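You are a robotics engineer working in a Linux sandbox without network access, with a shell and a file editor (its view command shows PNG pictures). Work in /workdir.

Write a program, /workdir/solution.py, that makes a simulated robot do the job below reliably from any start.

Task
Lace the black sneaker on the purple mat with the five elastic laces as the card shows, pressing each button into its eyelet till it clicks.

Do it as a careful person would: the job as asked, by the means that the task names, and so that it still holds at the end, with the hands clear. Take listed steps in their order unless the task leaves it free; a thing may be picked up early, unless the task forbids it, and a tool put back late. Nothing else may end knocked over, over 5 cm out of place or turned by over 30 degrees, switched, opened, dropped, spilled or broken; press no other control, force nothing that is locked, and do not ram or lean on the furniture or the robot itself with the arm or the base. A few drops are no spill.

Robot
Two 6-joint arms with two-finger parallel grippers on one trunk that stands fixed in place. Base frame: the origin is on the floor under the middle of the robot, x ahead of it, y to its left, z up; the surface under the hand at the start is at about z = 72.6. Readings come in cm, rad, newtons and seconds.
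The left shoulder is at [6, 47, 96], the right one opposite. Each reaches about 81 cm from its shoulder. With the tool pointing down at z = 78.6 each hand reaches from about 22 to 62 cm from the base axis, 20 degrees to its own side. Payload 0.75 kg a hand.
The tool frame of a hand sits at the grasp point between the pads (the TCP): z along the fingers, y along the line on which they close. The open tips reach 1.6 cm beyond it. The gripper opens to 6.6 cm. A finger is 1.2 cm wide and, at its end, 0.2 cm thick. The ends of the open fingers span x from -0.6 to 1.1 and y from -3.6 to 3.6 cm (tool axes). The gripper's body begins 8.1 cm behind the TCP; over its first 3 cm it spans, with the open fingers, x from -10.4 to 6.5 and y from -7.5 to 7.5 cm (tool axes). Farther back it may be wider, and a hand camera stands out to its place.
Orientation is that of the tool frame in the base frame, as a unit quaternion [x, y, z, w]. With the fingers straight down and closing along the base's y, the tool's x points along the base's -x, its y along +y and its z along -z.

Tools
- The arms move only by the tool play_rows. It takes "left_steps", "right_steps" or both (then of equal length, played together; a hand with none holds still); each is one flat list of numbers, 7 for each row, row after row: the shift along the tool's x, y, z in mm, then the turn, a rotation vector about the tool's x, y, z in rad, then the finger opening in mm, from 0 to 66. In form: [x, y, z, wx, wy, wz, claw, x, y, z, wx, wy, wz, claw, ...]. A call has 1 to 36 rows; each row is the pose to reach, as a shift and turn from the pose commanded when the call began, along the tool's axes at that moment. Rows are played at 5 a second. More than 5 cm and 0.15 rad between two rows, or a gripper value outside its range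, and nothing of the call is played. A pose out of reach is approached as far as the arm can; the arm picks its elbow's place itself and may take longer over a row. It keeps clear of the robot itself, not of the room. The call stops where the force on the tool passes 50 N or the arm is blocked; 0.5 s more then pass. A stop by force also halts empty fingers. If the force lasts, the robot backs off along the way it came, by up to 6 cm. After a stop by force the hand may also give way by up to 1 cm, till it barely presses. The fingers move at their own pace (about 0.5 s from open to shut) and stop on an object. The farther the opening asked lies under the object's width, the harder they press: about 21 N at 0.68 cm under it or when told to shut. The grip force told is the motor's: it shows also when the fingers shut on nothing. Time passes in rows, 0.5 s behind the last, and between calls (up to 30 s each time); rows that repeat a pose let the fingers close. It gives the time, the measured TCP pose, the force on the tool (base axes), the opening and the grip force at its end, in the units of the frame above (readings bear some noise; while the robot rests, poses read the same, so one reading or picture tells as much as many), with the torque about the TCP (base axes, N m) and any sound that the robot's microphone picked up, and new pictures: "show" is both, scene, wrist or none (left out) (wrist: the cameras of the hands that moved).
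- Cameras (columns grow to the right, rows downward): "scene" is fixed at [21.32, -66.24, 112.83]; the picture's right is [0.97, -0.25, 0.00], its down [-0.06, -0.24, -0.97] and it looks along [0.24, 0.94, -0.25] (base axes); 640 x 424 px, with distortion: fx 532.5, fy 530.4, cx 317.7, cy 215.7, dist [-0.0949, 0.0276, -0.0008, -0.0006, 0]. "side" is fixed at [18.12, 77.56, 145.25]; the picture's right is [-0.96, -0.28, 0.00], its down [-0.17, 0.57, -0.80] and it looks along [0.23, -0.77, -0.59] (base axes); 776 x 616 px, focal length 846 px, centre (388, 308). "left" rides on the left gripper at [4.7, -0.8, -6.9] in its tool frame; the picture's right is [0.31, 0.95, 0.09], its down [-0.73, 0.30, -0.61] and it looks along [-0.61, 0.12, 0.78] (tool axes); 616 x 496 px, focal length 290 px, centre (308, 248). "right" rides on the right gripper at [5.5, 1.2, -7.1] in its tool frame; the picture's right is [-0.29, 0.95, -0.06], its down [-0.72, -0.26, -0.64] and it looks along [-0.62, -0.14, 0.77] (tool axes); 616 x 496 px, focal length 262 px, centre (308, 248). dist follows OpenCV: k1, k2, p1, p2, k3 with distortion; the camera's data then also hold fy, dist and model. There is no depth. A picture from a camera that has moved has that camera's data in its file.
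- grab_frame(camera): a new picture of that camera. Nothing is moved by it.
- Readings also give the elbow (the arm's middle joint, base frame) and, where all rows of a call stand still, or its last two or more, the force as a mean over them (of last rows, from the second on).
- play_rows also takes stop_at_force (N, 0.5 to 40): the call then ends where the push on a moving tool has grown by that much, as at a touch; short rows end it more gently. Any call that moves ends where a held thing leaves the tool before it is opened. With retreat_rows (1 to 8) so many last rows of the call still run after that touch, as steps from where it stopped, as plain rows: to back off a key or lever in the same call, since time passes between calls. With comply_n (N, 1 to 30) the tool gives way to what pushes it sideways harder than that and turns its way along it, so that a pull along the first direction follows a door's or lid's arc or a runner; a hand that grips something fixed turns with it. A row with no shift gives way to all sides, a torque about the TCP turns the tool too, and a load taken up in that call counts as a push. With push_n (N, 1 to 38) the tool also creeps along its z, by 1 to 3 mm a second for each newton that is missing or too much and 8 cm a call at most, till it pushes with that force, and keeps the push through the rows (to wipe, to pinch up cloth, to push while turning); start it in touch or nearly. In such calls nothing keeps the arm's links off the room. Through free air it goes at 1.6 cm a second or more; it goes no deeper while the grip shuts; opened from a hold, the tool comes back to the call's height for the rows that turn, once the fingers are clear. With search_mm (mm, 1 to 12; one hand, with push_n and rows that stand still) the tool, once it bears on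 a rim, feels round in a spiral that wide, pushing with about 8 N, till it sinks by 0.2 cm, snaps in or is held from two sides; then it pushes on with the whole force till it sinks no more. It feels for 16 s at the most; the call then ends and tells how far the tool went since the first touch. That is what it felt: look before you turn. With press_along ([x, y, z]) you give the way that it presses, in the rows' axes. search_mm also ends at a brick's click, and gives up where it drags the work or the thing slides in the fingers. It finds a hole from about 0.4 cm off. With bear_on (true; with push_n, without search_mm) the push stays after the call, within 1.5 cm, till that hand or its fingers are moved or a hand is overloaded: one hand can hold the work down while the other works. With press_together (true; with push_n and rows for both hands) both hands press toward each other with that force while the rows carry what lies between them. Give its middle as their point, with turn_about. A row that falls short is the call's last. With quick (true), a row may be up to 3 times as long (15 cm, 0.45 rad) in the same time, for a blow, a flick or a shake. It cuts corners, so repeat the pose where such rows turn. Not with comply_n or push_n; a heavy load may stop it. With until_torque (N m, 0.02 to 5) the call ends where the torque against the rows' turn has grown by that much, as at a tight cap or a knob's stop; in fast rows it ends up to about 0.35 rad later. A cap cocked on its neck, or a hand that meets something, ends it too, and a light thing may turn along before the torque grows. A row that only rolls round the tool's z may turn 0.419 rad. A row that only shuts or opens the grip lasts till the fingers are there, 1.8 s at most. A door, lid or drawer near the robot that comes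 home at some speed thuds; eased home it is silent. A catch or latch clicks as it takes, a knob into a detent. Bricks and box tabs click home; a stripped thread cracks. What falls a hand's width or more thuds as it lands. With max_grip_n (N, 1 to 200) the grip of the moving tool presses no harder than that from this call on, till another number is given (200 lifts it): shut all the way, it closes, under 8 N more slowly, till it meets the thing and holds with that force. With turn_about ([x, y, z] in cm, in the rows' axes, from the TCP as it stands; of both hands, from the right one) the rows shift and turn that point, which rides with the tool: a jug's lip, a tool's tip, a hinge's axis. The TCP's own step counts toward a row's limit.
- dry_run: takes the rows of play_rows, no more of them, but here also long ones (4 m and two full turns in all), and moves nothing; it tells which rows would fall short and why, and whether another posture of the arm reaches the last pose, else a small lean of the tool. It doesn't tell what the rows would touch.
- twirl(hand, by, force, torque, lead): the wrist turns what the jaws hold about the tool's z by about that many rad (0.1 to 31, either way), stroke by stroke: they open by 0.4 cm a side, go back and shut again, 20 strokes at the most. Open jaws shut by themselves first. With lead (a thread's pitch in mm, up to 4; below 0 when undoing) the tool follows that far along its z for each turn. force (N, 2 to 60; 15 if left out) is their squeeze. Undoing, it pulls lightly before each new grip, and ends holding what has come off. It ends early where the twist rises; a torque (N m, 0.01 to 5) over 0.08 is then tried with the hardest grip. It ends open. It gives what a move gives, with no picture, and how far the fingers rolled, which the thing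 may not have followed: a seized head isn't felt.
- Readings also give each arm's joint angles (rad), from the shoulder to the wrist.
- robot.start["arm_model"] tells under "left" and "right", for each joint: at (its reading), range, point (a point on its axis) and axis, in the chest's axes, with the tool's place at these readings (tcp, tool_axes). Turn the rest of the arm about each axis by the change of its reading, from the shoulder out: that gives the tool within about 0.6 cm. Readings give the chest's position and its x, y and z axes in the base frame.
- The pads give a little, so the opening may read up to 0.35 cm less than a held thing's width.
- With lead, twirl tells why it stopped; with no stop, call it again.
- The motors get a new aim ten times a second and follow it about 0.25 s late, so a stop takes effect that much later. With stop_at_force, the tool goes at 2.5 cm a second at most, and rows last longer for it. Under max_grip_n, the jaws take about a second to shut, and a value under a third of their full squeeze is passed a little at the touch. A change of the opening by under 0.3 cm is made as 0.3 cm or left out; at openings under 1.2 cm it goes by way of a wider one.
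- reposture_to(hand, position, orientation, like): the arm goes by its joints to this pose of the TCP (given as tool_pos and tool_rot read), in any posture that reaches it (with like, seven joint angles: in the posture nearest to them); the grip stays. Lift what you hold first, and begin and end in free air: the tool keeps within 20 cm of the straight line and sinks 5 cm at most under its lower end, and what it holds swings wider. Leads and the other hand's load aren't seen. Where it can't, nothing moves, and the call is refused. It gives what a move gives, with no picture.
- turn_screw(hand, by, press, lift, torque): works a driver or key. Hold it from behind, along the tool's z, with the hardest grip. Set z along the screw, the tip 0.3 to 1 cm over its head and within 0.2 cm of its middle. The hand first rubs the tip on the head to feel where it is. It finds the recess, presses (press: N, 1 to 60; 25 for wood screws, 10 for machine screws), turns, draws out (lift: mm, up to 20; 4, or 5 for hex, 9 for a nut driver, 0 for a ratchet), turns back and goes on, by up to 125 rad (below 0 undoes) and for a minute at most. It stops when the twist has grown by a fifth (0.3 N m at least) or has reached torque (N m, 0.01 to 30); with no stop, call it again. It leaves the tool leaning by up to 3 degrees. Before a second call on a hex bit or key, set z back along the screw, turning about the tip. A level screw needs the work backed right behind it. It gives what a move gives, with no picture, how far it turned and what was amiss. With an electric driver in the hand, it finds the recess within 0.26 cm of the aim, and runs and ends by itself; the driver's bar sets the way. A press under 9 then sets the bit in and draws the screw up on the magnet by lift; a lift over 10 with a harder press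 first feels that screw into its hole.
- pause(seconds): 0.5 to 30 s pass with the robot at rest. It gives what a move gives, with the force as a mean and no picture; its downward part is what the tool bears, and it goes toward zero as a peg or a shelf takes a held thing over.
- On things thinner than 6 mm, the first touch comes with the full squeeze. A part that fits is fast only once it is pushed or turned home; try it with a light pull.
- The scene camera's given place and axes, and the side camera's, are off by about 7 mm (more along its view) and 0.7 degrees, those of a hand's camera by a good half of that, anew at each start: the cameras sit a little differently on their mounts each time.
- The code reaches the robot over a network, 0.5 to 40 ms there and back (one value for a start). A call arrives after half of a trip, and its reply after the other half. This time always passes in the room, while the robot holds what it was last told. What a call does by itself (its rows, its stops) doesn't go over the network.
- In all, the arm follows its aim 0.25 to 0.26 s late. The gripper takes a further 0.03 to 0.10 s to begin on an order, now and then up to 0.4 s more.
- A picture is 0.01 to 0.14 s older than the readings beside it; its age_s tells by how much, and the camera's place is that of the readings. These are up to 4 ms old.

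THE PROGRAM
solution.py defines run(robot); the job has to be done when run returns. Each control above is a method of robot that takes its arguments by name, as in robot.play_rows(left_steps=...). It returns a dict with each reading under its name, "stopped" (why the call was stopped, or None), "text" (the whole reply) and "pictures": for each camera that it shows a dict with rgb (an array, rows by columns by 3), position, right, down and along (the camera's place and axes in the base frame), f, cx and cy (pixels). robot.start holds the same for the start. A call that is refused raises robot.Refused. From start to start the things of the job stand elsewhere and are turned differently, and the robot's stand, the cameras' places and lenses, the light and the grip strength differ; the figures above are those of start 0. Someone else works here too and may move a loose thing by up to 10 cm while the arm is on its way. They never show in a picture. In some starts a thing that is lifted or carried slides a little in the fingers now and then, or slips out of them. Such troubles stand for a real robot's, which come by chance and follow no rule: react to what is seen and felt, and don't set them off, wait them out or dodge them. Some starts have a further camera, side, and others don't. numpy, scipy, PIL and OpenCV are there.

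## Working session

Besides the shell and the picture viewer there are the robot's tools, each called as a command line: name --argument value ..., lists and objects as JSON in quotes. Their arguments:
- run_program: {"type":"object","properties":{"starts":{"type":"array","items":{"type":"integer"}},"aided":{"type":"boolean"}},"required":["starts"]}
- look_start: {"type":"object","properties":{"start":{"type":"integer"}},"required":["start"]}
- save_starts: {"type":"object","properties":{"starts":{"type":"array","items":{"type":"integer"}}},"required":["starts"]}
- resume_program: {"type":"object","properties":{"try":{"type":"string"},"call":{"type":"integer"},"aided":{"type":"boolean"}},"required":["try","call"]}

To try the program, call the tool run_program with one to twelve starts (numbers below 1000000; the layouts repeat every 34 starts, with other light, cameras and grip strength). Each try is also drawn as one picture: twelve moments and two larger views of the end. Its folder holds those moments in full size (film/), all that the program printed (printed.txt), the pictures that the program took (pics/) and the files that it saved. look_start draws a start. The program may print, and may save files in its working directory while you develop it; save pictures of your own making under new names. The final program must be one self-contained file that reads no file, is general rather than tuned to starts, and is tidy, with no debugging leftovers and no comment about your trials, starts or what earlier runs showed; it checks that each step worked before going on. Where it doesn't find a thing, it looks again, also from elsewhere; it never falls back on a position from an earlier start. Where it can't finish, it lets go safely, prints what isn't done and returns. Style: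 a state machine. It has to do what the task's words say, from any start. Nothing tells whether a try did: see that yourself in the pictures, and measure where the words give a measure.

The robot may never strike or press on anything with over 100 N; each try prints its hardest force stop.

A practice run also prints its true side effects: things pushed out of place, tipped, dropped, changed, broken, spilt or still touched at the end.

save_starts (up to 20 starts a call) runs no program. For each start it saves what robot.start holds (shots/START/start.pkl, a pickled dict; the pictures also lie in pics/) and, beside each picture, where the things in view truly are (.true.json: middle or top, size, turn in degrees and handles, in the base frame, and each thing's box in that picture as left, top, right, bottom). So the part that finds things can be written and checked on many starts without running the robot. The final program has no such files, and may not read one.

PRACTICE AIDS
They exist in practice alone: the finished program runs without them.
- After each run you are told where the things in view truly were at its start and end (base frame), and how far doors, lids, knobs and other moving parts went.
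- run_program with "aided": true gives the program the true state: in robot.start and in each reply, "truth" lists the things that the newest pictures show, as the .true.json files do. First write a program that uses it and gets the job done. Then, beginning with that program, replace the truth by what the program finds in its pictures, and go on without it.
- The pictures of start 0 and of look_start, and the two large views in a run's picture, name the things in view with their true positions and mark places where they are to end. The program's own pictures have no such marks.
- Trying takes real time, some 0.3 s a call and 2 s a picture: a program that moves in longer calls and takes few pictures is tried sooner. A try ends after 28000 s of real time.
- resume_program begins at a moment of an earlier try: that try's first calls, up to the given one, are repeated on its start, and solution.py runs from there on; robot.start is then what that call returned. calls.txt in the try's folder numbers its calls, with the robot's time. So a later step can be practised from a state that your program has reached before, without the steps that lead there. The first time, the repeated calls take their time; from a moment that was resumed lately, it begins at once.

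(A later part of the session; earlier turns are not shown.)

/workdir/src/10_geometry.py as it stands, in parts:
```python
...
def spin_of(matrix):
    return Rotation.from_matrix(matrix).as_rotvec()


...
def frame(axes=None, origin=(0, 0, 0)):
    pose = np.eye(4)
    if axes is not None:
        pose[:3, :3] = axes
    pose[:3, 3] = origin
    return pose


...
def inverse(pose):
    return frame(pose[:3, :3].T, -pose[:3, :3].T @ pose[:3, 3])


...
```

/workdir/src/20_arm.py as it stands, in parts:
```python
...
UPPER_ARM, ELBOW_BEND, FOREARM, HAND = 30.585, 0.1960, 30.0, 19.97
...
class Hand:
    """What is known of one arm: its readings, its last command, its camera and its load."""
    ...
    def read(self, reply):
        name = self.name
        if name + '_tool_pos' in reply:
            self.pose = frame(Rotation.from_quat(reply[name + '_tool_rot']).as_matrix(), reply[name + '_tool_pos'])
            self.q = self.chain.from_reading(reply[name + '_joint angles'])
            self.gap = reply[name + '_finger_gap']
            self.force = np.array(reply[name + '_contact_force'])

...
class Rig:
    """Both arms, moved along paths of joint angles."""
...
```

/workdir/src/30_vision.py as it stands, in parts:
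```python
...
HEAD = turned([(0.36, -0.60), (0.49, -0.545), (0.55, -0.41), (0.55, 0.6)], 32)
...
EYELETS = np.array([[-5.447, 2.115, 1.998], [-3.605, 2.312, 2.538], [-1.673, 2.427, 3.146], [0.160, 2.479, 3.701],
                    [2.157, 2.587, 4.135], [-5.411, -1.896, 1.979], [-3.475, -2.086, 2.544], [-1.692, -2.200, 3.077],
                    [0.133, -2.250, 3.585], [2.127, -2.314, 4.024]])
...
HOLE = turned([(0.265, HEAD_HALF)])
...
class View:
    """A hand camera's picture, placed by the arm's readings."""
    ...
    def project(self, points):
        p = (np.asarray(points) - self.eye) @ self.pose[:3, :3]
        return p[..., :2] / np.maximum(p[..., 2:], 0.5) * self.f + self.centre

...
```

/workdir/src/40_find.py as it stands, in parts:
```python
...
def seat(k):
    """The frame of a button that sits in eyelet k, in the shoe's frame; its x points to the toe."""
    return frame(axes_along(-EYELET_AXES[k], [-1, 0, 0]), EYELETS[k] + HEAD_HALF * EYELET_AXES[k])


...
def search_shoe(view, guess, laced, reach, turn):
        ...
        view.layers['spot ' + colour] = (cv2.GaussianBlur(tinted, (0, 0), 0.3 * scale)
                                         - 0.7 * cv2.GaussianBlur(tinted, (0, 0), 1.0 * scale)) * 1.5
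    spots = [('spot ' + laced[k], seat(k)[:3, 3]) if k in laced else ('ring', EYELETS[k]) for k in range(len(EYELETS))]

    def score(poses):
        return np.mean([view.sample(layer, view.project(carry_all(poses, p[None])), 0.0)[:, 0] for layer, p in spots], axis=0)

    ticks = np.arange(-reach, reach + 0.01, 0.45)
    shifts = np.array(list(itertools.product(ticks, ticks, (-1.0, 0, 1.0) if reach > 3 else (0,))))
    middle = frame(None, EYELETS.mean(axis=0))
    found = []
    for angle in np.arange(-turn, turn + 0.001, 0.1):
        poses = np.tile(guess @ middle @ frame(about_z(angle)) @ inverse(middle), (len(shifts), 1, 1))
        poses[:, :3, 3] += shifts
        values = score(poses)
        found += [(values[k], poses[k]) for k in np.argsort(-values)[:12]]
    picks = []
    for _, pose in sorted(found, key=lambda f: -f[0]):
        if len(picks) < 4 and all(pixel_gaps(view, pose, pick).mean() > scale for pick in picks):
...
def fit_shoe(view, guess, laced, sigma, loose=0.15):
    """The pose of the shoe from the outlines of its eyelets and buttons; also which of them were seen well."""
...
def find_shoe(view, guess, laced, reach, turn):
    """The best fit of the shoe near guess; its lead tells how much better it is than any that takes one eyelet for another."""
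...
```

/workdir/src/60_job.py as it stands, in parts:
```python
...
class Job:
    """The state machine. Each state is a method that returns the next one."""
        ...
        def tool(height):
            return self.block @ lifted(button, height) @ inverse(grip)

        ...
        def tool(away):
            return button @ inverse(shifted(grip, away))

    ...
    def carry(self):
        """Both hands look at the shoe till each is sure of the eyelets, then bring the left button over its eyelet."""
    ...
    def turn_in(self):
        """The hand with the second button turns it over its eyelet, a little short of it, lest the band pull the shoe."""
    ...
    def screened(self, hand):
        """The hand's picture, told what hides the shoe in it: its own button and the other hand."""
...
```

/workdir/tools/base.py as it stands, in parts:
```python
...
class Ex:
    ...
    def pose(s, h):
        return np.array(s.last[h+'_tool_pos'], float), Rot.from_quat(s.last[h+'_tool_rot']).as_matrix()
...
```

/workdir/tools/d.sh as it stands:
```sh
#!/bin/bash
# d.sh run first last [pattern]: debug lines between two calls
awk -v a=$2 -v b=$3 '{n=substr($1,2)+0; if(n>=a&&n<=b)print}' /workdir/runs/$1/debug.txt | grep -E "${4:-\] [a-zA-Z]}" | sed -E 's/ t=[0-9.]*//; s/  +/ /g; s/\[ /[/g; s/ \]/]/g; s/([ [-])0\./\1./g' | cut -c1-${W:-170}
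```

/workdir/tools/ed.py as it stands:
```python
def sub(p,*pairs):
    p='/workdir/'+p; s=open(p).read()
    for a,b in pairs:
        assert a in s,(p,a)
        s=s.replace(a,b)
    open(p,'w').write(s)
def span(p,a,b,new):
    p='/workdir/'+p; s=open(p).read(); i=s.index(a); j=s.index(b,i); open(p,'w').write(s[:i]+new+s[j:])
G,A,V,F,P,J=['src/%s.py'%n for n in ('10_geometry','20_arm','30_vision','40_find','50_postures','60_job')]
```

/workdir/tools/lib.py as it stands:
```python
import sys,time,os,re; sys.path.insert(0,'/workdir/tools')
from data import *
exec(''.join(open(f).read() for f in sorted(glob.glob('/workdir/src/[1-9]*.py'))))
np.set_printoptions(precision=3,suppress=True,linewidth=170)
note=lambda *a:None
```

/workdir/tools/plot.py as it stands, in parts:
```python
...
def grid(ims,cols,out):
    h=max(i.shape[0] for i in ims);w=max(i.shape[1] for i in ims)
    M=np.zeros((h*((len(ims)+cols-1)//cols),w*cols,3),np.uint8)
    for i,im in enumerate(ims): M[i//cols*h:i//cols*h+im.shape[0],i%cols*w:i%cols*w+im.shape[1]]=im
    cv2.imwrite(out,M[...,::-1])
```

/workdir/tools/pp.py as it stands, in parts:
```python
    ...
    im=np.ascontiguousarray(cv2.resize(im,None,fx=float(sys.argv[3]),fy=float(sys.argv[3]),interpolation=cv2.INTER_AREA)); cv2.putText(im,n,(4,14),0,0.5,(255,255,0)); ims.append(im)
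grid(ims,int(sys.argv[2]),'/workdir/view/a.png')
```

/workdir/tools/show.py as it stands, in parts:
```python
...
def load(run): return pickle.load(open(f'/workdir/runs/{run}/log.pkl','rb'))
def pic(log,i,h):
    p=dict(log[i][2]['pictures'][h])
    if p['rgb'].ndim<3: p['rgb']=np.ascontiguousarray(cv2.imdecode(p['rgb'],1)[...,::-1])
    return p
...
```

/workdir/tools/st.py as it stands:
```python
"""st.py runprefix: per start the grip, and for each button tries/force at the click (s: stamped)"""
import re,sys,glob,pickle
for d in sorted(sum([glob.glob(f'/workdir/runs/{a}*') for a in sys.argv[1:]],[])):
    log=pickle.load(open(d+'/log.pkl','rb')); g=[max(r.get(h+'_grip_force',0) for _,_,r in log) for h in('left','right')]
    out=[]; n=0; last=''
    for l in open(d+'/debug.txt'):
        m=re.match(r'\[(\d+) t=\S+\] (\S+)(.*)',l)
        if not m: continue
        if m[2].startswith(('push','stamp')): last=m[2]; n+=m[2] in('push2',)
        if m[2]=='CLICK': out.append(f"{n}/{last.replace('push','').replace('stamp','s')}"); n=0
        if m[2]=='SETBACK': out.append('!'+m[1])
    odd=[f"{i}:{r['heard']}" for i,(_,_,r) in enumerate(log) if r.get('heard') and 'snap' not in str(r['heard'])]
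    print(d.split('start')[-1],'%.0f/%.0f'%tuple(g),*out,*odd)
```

```bash
cd /workdir && cp old/v040/solution.py solution.py; python3 tools/st.py 041; tools/d.sh 041_start262 0 200 'camera|grasped|follow r|identify r|STATE (regrip|turn_in|stamp|recover|steady)|SETB|CLICK|help' | head -70; cat runs/040_start262/pics/123_right.json
```

```text
253 34/34 1/10 1/10 1/10 2/22 1/14 1/22 1/14 1/10 1/10 2/14
262 22/22 1/18 !48 4/6 1/14 1/10 1/18 8/18 1/14 3/18 1/14 2/14
[1] camera left [.2 .23 -.34] .973
[1] camera right [-.95 -.22 1.33] .933
[11] grasped left .96 [.41 -. 1.15] [. 21.62 .]
[21] grasped right .96 [.42 . 1.31] [. 28.59 .]
[24] identify right 4 [.53 .27 .05 .01 .03 -.01] [0, 1, 2, 3, 5, 6, 7, 8] [] 4.34 2.086
[25] follow right [.17 -.22 -.02 -. -.01 -.] [0, 1, 2, 3, 4, 5, 6, 7, 8, 9] [] 5.479 4.843
[26] follow right [.1 -.06 .08 -. -.01 -.] [1, 2, 3, 4, 5, 6, 7, 8, 9] [] 3.964 4.541
[36] CLICK 4 0
[36] help .776 1.524
[36] STATE steady
[37] STATE turn_in
[38] follow right [-1.13 .32 -.39 -.02 .01 .01] [2, 8] [] .675 .071
[39] follow right [-.12 -.81 .28 -.02 .01 .02] [7, 8, 9] [] .848 .348
[48] SETBACK the eyelet is not where it was
[48] STATE recover
[49] STATE turn_in
[50] follow right [1.55 .67 -.07 .1 -.03 .02] [1, 2, 5, 6, 7, 9] [4] 1.795 1.506
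[51] follow right [.86 -.61 .03 -.02 -.04 -.03] [2, 5, 6, 8] [] 1.908 1.968
[80] CLICK 8 2
[95] grasped left .96 [.27 -. 1.25] [. 21.18 .]
[103] grasped right .96 [.27 -. 1.14] [. 21.13 .]
[106] identify right 4 [-1.21 1.04 .37 .02 .04 .05] [0, 1, 2, 3, 5, 6, 7, 8] [] 4.236 3.45
[107] follow right [.17 -.07 .05 .01 -.01 -.] [0, 1, 2, 3, 4, 5, 6, 7, 8] [] 4.409 5.072
[108] follow right [.08 -.08 .03 -. -. .] [1, 2, 3, 4, 5, 6, 7, 8] [] 2.964 4.446
[120] CLICK 3 0
[120] help 2.921 2.921
[120] STATE steady
[121] STATE turn_in
[122] follow right [.43 -.14 .24 . -.03 -.02] [1, 2, 4, 6, 7, 8, 9] [] 3.204 4.375
[123] follow right [.3 -.2 -.1 -. .01 -.01] [8, 9] [] .795 2.537
[132] CLICK 9 0
[146] grasped left .96 [.5 . 1.21] [. 21.21 .]
[156] grasped right .96 [.25 -. .95] [. 21.12 .]
[159] identify right 4 [-.79 .41 .21 .01 .02 -.] [0, 1, 2, 5, 6, 7, 9] [3] 3.28 2.657
[159] STATE regrip
[169] grasped right .96 [.26 -. 1.12] [. 20.9 .]
[172] identify right 4 [.02 .01 .03 -.01 . -.] [0, 1, 5, 7, 8, 9] [] 2.279 2.477
[173] follow right [.06 -.11 -.13 -. -.01 -.] [0, 1, 5, 6, 9] [] 2.566 3.612
[174] follow right [.05 -.04 -.07 .01 -.01 .] [0, 1, 2, 3, 5, 6, 9] [] 3.251 3.568
[185] CLICK 2 0
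[189] STATE turn_in
[190] follow right [-.19 -.47 -.63 -.02 -.01 -.01] [0, 1, 2, 3, 4, 5, 6, 7, 9] [] 3.945 6.421
[191] follow right [.42 -.41 -.18 -.01 -.02 -.02] [1, 2, 3, 4, 6, 7, 8, 9] [] 2.29 4.937
{"position": [34.74, -15.67, 88.3], "right": [-0.0253, 0.6476, 0.7616], "down": [0.3059, -0.7202, 0.6227], "along": [0.9517, 0.2486, -0.1799], "f": 269.9, "cx": 308.0, "cy": 248.0, "age_s": 0.054}
```

```bash
cd /workdir && python3 - <<'E'
import glob,re,numpy as np
R=[]
for f in sorted(glob.glob('runs/0[34][0-9]_*/debug.txt')):
    if f<'runs/031': continue
    t=open(f).read()
    m=re.findall(r'camera right \[([^\]]*)\] (\S+)',t); l=re.findall(r'camera left \[([^\]]*)\] (\S+)',t)
    if not m: continue
    v=np.array(m[-1][0].split(),float); w=np.array(l[-1][0].split(),float)
    J=[]
    for blk in re.findall(r'STATE turn_in(.*?)STATE',t,re.S):
        J+=[np.linalg.norm(np.array(x.split(),float)[:3]) for x in re.findall(r'follow right \[([^\]]*)\]',blk)]
    R.append((round(v@[-.6,-.1,.79],2),round(w@[-.6,.1,.79],2),f.split('/')[1],round(np.mean(J),2),round(max(J),2),len(re.findall(r'\] push2 ',t))))
R.sort()
print('std',np.std([r[0] for r in R]),np.std([r[1] for r in R]),'left range',min(r[1] for r in R),max(r[1] for r in R))
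for r in R[:5]+R[-8:]: print(*r)
print('mean jump',np.mean([r[3] for r in R]),np.sort([r[4] for r in R])[-15:])
E
tools/d.sh 041_start262 37 52 'shoe|touch|push|held|lift|follow' | head -50
```

```text
std 0.5231601732138135 0.4962624551559088 left range -1.08 1.26
-1.14 -0.48 035_start209 0.29 0.51 10
-0.9 0.31 033_start123 1.03 1.46 14
-0.86 -0.01 035_start210 0.32 0.45 16
-0.76 0.37 032_start116 0.54 0.96 12
-0.7 -0.26 035_start229 0.79 1.55 11
0.79 -0.05 032_start136 0.53 0.81 11
0.83 -0.59 033_start122 1.0 1.47 13
0.85 0.58 031_start75 0.26 0.72 22
0.86 0.44 037_start221 0.38 1.76 16
0.92 0.9 031_start79 0.49 1.42 12
1.14 -0.08 033_start120 0.71 0.97 11
1.43 0.08 035_start207 0.76 1.12 13
1.64 -0.37 041_start262 0.86 1.69 23
mean jump 0.6547297297297296 [1.46 1.47 1.47 1.52 1.54 1.55 1.56 1.58 1.58 1.63 1.69 1.76 1.9  2.26
 2.27]
[38] held right .96 [.38 . 1.28] 34.321 [1.07 . 2.28] .613
[38] follow right [-1.13 .32 -.39 -.02 .01 .01] [2, 8] [] .675 .071
[39] held right .96 [.42 . 1.31] 34.321 [1.11 . 2.32] .557
[39] follow right [-.12 -.81 .28 -.02 .01 .02] [7, 8, 9] [] .848 .348
[40] held right .96 [.4 . 1.29] 34.321 [1.09 . 2.3] .52
[40] shoe right [-.15 -.15 .03 -.03 . .] [7, 8] []
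[41] held right .96 [.38 -.03 1.28] 34.321 [1.07 -.03 2.28] .52
[41] shoe right [-.03 -.05 -.03 -. . -.] [7, 8] []
[42] shoe right [-.06 -.05 . . . .01] [7, 8] []
[42] touch [-.05 .1] [.18 -.06 -.2]
[43] shoe right [-.02 . . -. -. -.01] [7] []
[43] touch [.23 -.17] [.29 -.21 -.05]
[44] shoe right [-.06 -.11 .01 -. -. -.] [7] []
[44] touch [.07 .] [.16 -.06 -.08]
[45] shoe right [.06 .06 -.01 . . .] [7] []
[45] push2 [.19 -.11 .16] [-3.5 -.8 3.1] .195 .553
[46] shoe right [-.14 -.2 -.05 -.04 .02 -.06] [7] [5]
[46] push6 [.11 -.1 .64] [-3.3 -1.7 4.6] .195 .511
[47] shoe right [-.6 .97 .07 .01 -.01 -.02] [] [5, 6, 7]
[47] push10 [.3 -.52 1.28] [-1.9 -2.3 4.9] .244 .471
[47] shoe right [-.6 .97 .07 .01 -.01 -.02] [] [5, 6, 7]
[48] shoe right [-.92 1.29 .27 -.01 -.02 .01] [] [6, 8]
[50] held right .96 [.42 -.03 1.31] 34.321 [1.11 -.03 2.32] .618
[50] follow right [1.55 .67 -.07 .1 -.03 .02] [1, 2, 5, 6, 7, 9] [4] 1.795 1.506
[51] held right .96 [.38 . 1.28] 34.321 [1.07 . 2.28] .561
[51] follow right [.86 -.61 .03 -.02 -.04 -.03] [2, 5, 6, 8] [] 1.908 1.968
[52] held right .96 [.4 -.03 1.29] 34.321 [1.09 -.03 2.3] .55
[52] shoe right [-.01 -.05 -. -. -. -.] [2, 4, 5, 6, 7, 8] []
```

```bash
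cd /workdir && cat > tools/t_follow.py <<'E'
"""Collect the looks of turn_in as (label, screened views, guess, laced, eyelet) in /tmp/turns.pkl"""
exec(open('/workdir/tools/show.py').read())
def cases(run):
    log=load(run); S=pickle.load(open(f'/workdir/runs/{run}/states.pkl','rb')); out=[]
    for a,b in zip(S,S[1:]):
        if a[1]!='turn_in': continue
        _,attrs,_,hands=pickle.loads(a[2]); job=Job.__new__(Job); job.rig=Rig.__new__(Rig)
        H=[Hand(h,log[0][2]) for h in('left','right')]; job.rig.left,job.rig.right=H; job.rise=None
        for h,d in zip(H,hands): vars(h).update(d)
        views=[]
        for i in range(a[0]+1,b[0]+1):
            for h in H: h.read(log[i][2])
            if 'right' in log[i][2]['pictures']:
                H[1].view=View(pic(log,i,'right'),H[1]); v=job.screened(H[1]); v.rgb=log[i][2]['pictures']['right']['rgb']; views.append(vars(v))
        out.append((f'{run}:{a[0]}',views,H[1].shoe,attrs['laced'],attrs['eyelet']['@right']))
    return out
def view_of(d):
    v=View.__new__(View); vars(v).update(d); v.layers={}; v.rgb=np.ascontiguousarray(cv2.imdecode(d['rgb'],1)[...,::-1]); return v
if __name__=='__main__':
    C=[]
    for r in sorted(glob.glob('/workdir/runs/0[34]*/states.pkl')):
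        run=r.split('/')[-2]
        if run[:3] in('031','032','033','035','037','038','041'): C+=cases(run)
    pickle.dump(C,open('/tmp/turns.pkl','wb')); print(len(C))
E
python3 tools/t_follow.py; python3 - <<'E'
import glob,re,numpy as np
W=[];n=0
for f in sorted(glob.glob('/workdir/runs/0[34][0-9]_*/debug.txt')):
    if f.split('/')[3][:3] not in('031','032','033','035','037','038','041'): continue
    for blk in re.findall(r'STATE turn_in(.*?)STATE',open(f).read(),re.S):
        for l in blk.split('\n'):
            if 'follow right' in l:
                n+=1
                if float(l.split()[-1])<1.0 or float(l.split()[-2])<0.7: W.append(f.split('/')[3]+' '+re.sub(r' t=[\d.]+|follow right','',re.sub(' +',' ',l)))
print(n,len(W)); print('\n'.join(W))
E
```

```text
383
758 39
031_start100 [49]  [-0.81 -0.73 -0.71 0.05 0.03 0.04] [7, 8, 9] [] 1.193 0.966
031_start100 [122]  [ 0.14 -2.02 -1. -0.07 0.06 -0.03] [3, 4, 8, 9] [7] 0.21 1.522
031_start79 [53]  [ 0.19 0.87 -1.1 -0.06 0.01 -0.01] [9] [] -0.303 0.693
031_start79 [55]  [-0.27 -0.68 0.67 0.07 -0.02 0.02] [7, 8, 9] [4] 0.342 1.167
031_start96 [46]  [-0.32 -0.25 -0.16 0. 0.02 0.01] [7, 8, 9] [] 1.594 0.898
031_start99 [101]  [ 0.23 -0.26 0.16 -0.02 -0.02 -0.01] [8, 9] [] 0.596 2.108
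032_start117 [50]  [-0.93 -0.63 -0.84 0.02 0.02 0.02] [6, 7, 8, 9] [1, 2, 4] 0.816 0.475
032_start148 [44]  [-0.45 0.02 -0.1 0.01 0.02 0.02] [7, 8, 9] [] 1.458 0.917
032_start148 [107]  [-0.21 0.33 0.06 0. 0.02 -0.01] [7, 8, 9] [] 0.694 2.414
033_start123 [41]  [ 0.49 -0.6 0. 0.03 -0. 0. ] [6, 8, 9] [] 1.051 0.566
033_start124 [35]  [-0.68 0.48 -0.15 0.03 0.01 0.02] [6, 7, 8, 9] [] 1.211 0.393
033_start127 [91]  [-0.39 -0.36 -0.34 -0.03 0.03 0.01] [8, 9] [] 0.695 1.765
033_start171 [39]  [-0.77 0.26 -0.17 0.03 0.01 0.02] [6, 7, 8, 9] [] 1.863 0.828
033_start171 [93]  [-0.24 0.63 0.08 -0.02 0.02 0.04] [8, 9] [7] 0.398 1.977
035_start205 [38]  [-0.74 0.19 -0.05 -0. 0.02 0.02] [7, 8, 9] [] 1.345 0.832
035_start208 [264]  [ 0.15 0.13 0.13 -0. -0.01 -0.02] [1, 7] [5, 8] 0.362 3.583
035_start208 [282]  [-0.06 -0.06 0.28 -0.01 0.02 0. ] [0, 6, 9] [] 0.658 3.292
035_start208 [291]  [-0.04 -0.08 0.22 0. -0. 0. ] [0, 6] [8] 0.463 2.347
035_start208 [301]  [ 0.04 0.01 -0.02 -0.02 0. -0. ] [6, 9] [8] 0.355 1.89
035_start211 [124]  [-0.2 0.05 -0.06 -0.02 0.02 0.01] [8, 9] [] 0.633 1.936
035_start226 [38]  [-0.75 0.43 -0.04 0.01 0.04 0.03] [7, 8, 9] [] 1.406 0.215
037_start219 [34]  [-0.98 -0.5 -0.76 -0.05 0.01 -0.02] [2, 7, 8, 9] [] 1.676 0.978
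037_start219 [35]  [-1.3 0.36 -0.14 0.02 0.05 0.04] [7, 8, 9] [] 0.993 0.529
037_start219 [154]  [-1.33 0.4 -0.3 -0.03 0.05 0.03] [8] [] -0.052 0.738
037_start219 [253]  [ 0.36 0.02 -0.15 -0.03 -0.01 -0.02] [6] [1, 2, 3, 5, 8, 9] -0.923 1.607
037_start219 [258]  [ 0.47 0. -0.32 0.02 0.03 -0.01] [1] [2, 3] -0.142 1.217
037_start219 [263]  [ 0.73 -0.09 -0.34 -0.04 -0.03 -0. ] [2, 5, 8] [3] 0.389 0.389
037_start219 [264]  [-0.07 -0.04 -0.03 0.02 0.04 -0.01] [2] [1, 3] -0.127 1.37
037_start220 [105]  [-0.81 -0.62 -0.73 -0.04 0.04 -0. ] [7, 9] [3] 0.688 1.403
038_start219 [37]  [-0.97 -0.52 -0.8 -0.06 0.01 -0.03] [2, 7, 8, 9] [] 1.733 0.937
038_start219 [38]  [-1.26 0.27 -0.11 0.03 0.06 0.05] [7, 8, 9] [] 0.957 0.612
038_start219 [87]  [-1.15 0.32 -0.27 -0.03 0.05 0.03] [8] [] 0.082 1.09
038_start220 [302]  [-1.15 0.64 -0.07 0.03 0.08 0.09] [0, 1, 2, 5] [3, 4, 6] 0.095 1.266
038_start247 [43]  [ 0.63 -0.51 -0.07 0.04 -0.01 0. ] [6, 7, 8] [2] 1.333 0.494
041_start253 [38]  [-1.18 0.25 -0.17 -0.03 -0.01 -0.03] [6, 7, 8, 9] [] 1.513 0.956
041_start253 [88]  [-0.83 -0.62 -0.9 -0.04 0.03 -0.01] [6, 7, 9] [1, 2, 3] 0.148 1.251
041_start253 [89]  [-1.39 0.25 -0.26 -0.06 0.04 0.04] [8, 9] [] -0.187 0.801
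041_start262 [38]  [-1.13 0.32 -0.39 -0.02 0.01 0.01] [2, 8] [] 0.675 0.071
041_start262 [39]  [-0.12 -0.81 0.28 -0.02 0.01 0.02] [7, 8, 9] [] 0.848 0.348
```

```bash
cd /workdir && cat > tools/t_follow2.py <<'E'
exec(open('/workdir/tools/t_follow.py').read().split("if __name__")[0])
C=pickle.load(open('/tmp/turns.pkl','rb'))
rng=np.random.default_rng(0); R=[]
for label,views,guess,laced,k in C[::3]:
    for d in views:
        v=view_of(d); f=find_shoe(v,guess,laced,1.4,0)
        if len(f.seen)>=6:
            f=fit_shoe(v,f.pose,laced,[1,1,1,.1,.1,.1],0.05)
            W=v.tool@frame(None,[0,0,-HAND]); D=inverse(W)@f.pose@inverse(guess)@W
            p=carry(inverse(W)@guess,EYELETS[k]); R.append(np.r_[carry(D,p)-p,spin_of(D[:3,:3]),D[:3,3]])
            guess=f.pose
        else: break
R=np.array(R); print(len(R)); print('mean',R.mean(0)); print('std',R.std(0)); print('max',abs(R).max(0)); print(np.corrcoef(R[:,:6].T))
print(np.polyfit(R[:,0],R[:,4],1),np.polyfit(R[:,1],R[:,3],1))
E
time python3 tools/t_follow2.py
```

```text
159
mean [ 0.09  -0.09  -0.01  -0.     0.001 -0.004  0.065 -0.097  0.006]
std [0.486 0.489 0.354 0.026 0.022 0.015 0.436 0.567 0.34 ]
max [1.558 1.398 1.1   0.104 0.066 0.062 1.683 2.098 1.088]
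[[ 1.    -0.02   0.109  0.07   0.637 -0.328]
 [-0.02   1.    -0.354 -0.519  0.064 -0.373]
 [ 0.109 -0.354  1.    -0.154 -0.238  0.327]
 [ 0.07  -0.519 -0.154  1.     0.13   0.222]
 [ 0.637  0.064 -0.238  0.13   1.    -0.454]
 [-0.328 -0.373  0.327  0.222 -0.454  1.   ]]
[ 0.029 -0.002] [-0.028 -0.003]
real	1m40.547s
user	1m39.775s
sys	0m1.819s
```

```bash
cd /workdir && python3 - <<'E'
exec(open('tools/ed.py').read())
sub(F,("""    shifts = np.array(list(itertools.product(ticks, ticks, (-1.0, 0, 1.0) if reach > 3 else (0,))))
    middle = frame(None, EYELETS.mean(axis=0))
""","""    shifts = np.array(list(itertools.product(ticks, ticks, (-1.0, 0, 1.0) if turn else ticks)))
    middle = frame(None, EYELETS.mean(axis=0))
"""))
E
cat > tools/t_follow3.py <<'E'
exec(open('/workdir/tools/t_follow.py').read().split("if __name__")[0])
old={}; exec(''.join(open(f).read() for f in sorted(glob.glob('/workdir/old/v040/[1-4]*.py'))),old)
C=pickle.load(open('/tmp/turns.pkl','rb'))
WEAK='031_start100:49 031_start100:122 031_start79:53 031_start79:55 031_start96:46 031_start99:101 032_start117:50 032_start148:44 032_start148:107 033_start123:41 033_start124:35 033_start127:91 033_start171:39 033_start171:93 035_start205:38 035_start211:124 035_start226:38 037_start219:34 037_start219:154 037_start220:105 038_start219:37 038_start219:87 038_start220:302 038_start247:43 041_start253:38 041_start253:88 041_start262:38'.split()
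def weak(label):
    r,n=label.split(':'); return any(f'{r}:{int(n)+i}' in WEAK for i in (1,2))
def draw(v,poses,laced,label):
    im=np.clip(v.rgb*1.5,0,255).astype(np.uint8)
    for pose,col in poses:
        for k in range(10):
            uv=v.project(carry(pose@seat(k),HEAD if k in laced else HOLE)); cv2.polylines(im,[np.round(cv2.convexHull(uv.astype(np.float32))*16).astype(np.int32)],True,col,1,cv2.LINE_AA,4)
    im=np.ascontiguousarray(im[:300,170:470]); cv2.putText(im,label,(4,290),0,0.5,(255,255,0)); return im
if __name__=='__main__':
  ims=[]
  for label,views,guess,laced,k in C:
    if not (label in sys.argv[1:] if sys.argv[1:] else weak(label)): continue
    a=b=guess; s=''
    for d in views:
        v=view_of(d); f=old['find_shoe'](v,a,laced,1.4,0); g=find_shoe(v,b,laced,REACH if 'REACH' in globals() else 1.4,0)
        ok=lambda f: f.seen and len(f.missed)<=len(f.seen)
        a=f.pose if ok(f) else a; b=g.pose if ok(g) else b
        s+=' | %d-%d %.1f %.1f > %d-%d %.1f %.1f d%.1f'%(len(f.seen),len(f.missed),f.score,f.lead,len(g.seen),len(g.missed),g.score,g.lead,np.linalg.norm(carry(f.pose,EYELETS[k])-carry(g.pose,EYELETS[k])))
        ims.append(draw(v,[(f.pose,(255,0,0)),(g.pose,(0,255,0))],laced,label))
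    print(label,k,s)
  grid(ims[:20],4,'/workdir/view/a.png')
E
time python3 tools/t_follow3.py
```

```text
031_start100:47 8  | 7-0 2.8 3.6 > 7-0 2.8 3.6 d0.0 | 3-0 1.2 1.7 > 3-0 1.2 2.0 d0.0
031_start79:51 8  | 1-0 -0.3 0.5 > 0-2 -0.6 0.7 d1.5 | 3-0 0.6 1.2 > 4-0 1.3 0.9 d0.6
031_start96:44 8  | 4-0 2.0 2.6 > 4-0 2.0 2.6 d0.0 | 3-0 1.6 0.9 > 5-0 2.2 1.4 d0.3
031_start99:99 9  | 4-0 1.8 2.9 > 4-0 1.8 2.9 d0.0 | 2-0 0.6 2.0 > 2-0 0.5 1.9 d0.0
032_start117:49 8  | 4-2 1.1 1.4 > 7-0 3.3 2.5 d0.0 | 4-0 1.7 1.2 > 4-0 1.7 1.3 d0.0
032_start148:43 8  | 3-0 1.5 0.7 > 3-0 1.5 0.7 d0.0 | 3-0 0.8 1.0 > 3-0 0.9 1.1 d0.2
032_start148:105 9  | 4-0 1.9 2.8 > 4-0 1.9 2.8 d0.0 | 3-0 0.7 2.0 > 3-0 0.7 2.0 d0.0
033_start123:39 8  | 5-1 2.2 1.5 > 5-1 2.2 1.6 d0.0 | 3-0 1.1 0.6 > 3-0 1.1 0.5 d0.0
033_start124:34 8  | 4-0 1.3 0.4 > 4-0 1.4 0.2 d0.0 | 3-0 1.3 1.1 > 3-0 1.2 1.1 d0.1
033_start127:89 9  | 7-0 3.1 5.0 > 7-0 3.1 5.0 d0.0 | 2-0 0.7 1.8 > 1-1 0.4 2.0 d0.1
033_start171:38 8  | 4-0 1.9 0.8 > 4-0 1.9 0.6 d0.0 | 4-0 2.0 2.4 > 4-0 2.0 2.4 d0.0
033_start171:91 9  | 5-1 2.1 3.0 > 5-0 2.1 3.2 d0.0 | 2-1 0.5 2.2 > 1-0 0.5 1.8 d0.3
035_start205:37 8  | 3-0 1.3 0.7 > 3-0 1.4 0.8 d0.0 | 4-0 2.0 1.8 > 4-0 2.0 1.8 d0.0
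035_start211:122 9  | 7-0 3.4 4.7 > 8-0 3.5 4.9 d0.0 | 2-0 0.6 2.0 > 2-0 0.5 1.9 d0.1
035_start226:37 8  | 3-0 1.4 0.3 > 3-0 1.4 0.2 d0.0 | 3-0 1.3 1.2 > 3-0 1.4 1.2 d0.0
037_start219:33 8  | 4-0 1.7 1.0 > 4-0 1.7 1.1 d0.0 | 3-0 1.0 0.5 > 3-0 1.0 0.6 d0.1
037_start219:152 9  | 4-0 1.6 2.7 > 5-0 1.5 2.8 d0.0 | 1-0 -0.1 0.8 > 1-0 -0.1 0.6 d0.0
037_start220:103 9  | 7-1 2.7 4.9 > 7-1 2.6 4.8 d0.0 | 3-2 0.6 2.2 > 3-2 0.5 2.1 d0.1
038_start219:36 8  | 3-2 0.8 0.0 > 3-0 0.8 0.0 d1.9 | 3-0 1.0 0.5 > 2-1 -0.0 0.4 d1.9
038_start219:85 9  | 5-1 1.7 3.3 > 5-1 1.5 3.2 d0.0 | 1-0 0.1 1.1 > 1-0 0.1 1.0 d0.0
038_start220:301 5  | 4-3 0.3 1.2 > 4-3 0.2 1.3 d0.0 | 4-0 1.6 3.3 > 5-0 1.6 3.2 d0.0
038_start247:42 8  | 6-0 2.8 1.9 > 6-0 2.7 1.8 d0.0 | 4-0 1.9 1.6 > 4-0 1.9 1.6 d0.0
041_start253:36 8  | 4-1 1.5 2.4 > 4-1 1.6 2.3 d0.0 | 4-0 1.7 1.2 > 4-0 1.8 1.1 d0.0
041_start253:87 9  | 3-2 0.2 1.6 > 7-1 2.2 4.1 d0.1 | 1-1 -0.4 0.6 > 1-1 -0.4 0.6 d0.2
041_start262:37 8  | 2-0 0.7 0.1 > 2-0 0.8 0.5 d0.0 | 5-0 2.3 2.0 > 5-0 1.9 1.5 d0.0
real	0m31.733s
user	0m31.396s
sys	0m0.864s
```

```bash
cd /workdir && cmp solution.py old/v040/solution.py && echo same && wc solution.py && ls src tools old | head -120
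```

```text
same
 1768 11159 88032 solution.py
old:
50_exp.py
v016
v017
v023
v029
v031
v033
v035
v037
v038
v039
v040

src:
10_geometry.py
20_arm.py
30_vision.py
40_find.py
50_postures.py
60_job.py

tools:
ba.py
base.py
d.sh
data.py
dbg.py
det0.py
drift.py
e1.py
e2.py
e3.py
e4.py
e5.py
e6.py
e7.py
e8.py
e9.py
ed.py
final.sh
fing.py
hs.py
kin.py
lag.py
lib.py
mk.sh
mock.py
mont.py
overview.py
plot.py
pp.py
pr.py
reach.py
resume.py
rings.py
show.py
st.py
t1.py
t2.py
t3.py
t4.py
t5.py
t6.py
t7.py
t8.py
t_astray.py
t_cal.py
t_card.py
t_click.py
t_col.py
t_deep.py
t_drag.py
t_end.py
t_far.py
t_feat.py
t_feat2.py
t_find.py
t_follow.py
t_follow2.py
t_follow3.py
t_hang.py
t_held.py
t_hold2.py
t_jut.py
t_land.py
t_lean.py
t_path.py
t_pick.py
t_plan.py
t_pull.py
t_rise.py
t_room.py
t_shoe.py
t_swing.py
t_top.py
t_turn.py
t_white.py
t_white2.py
t_white3.py
tr.py
tt.py
v.py
x0.py
x1.py
x2.py
x3.py
x4.py
```

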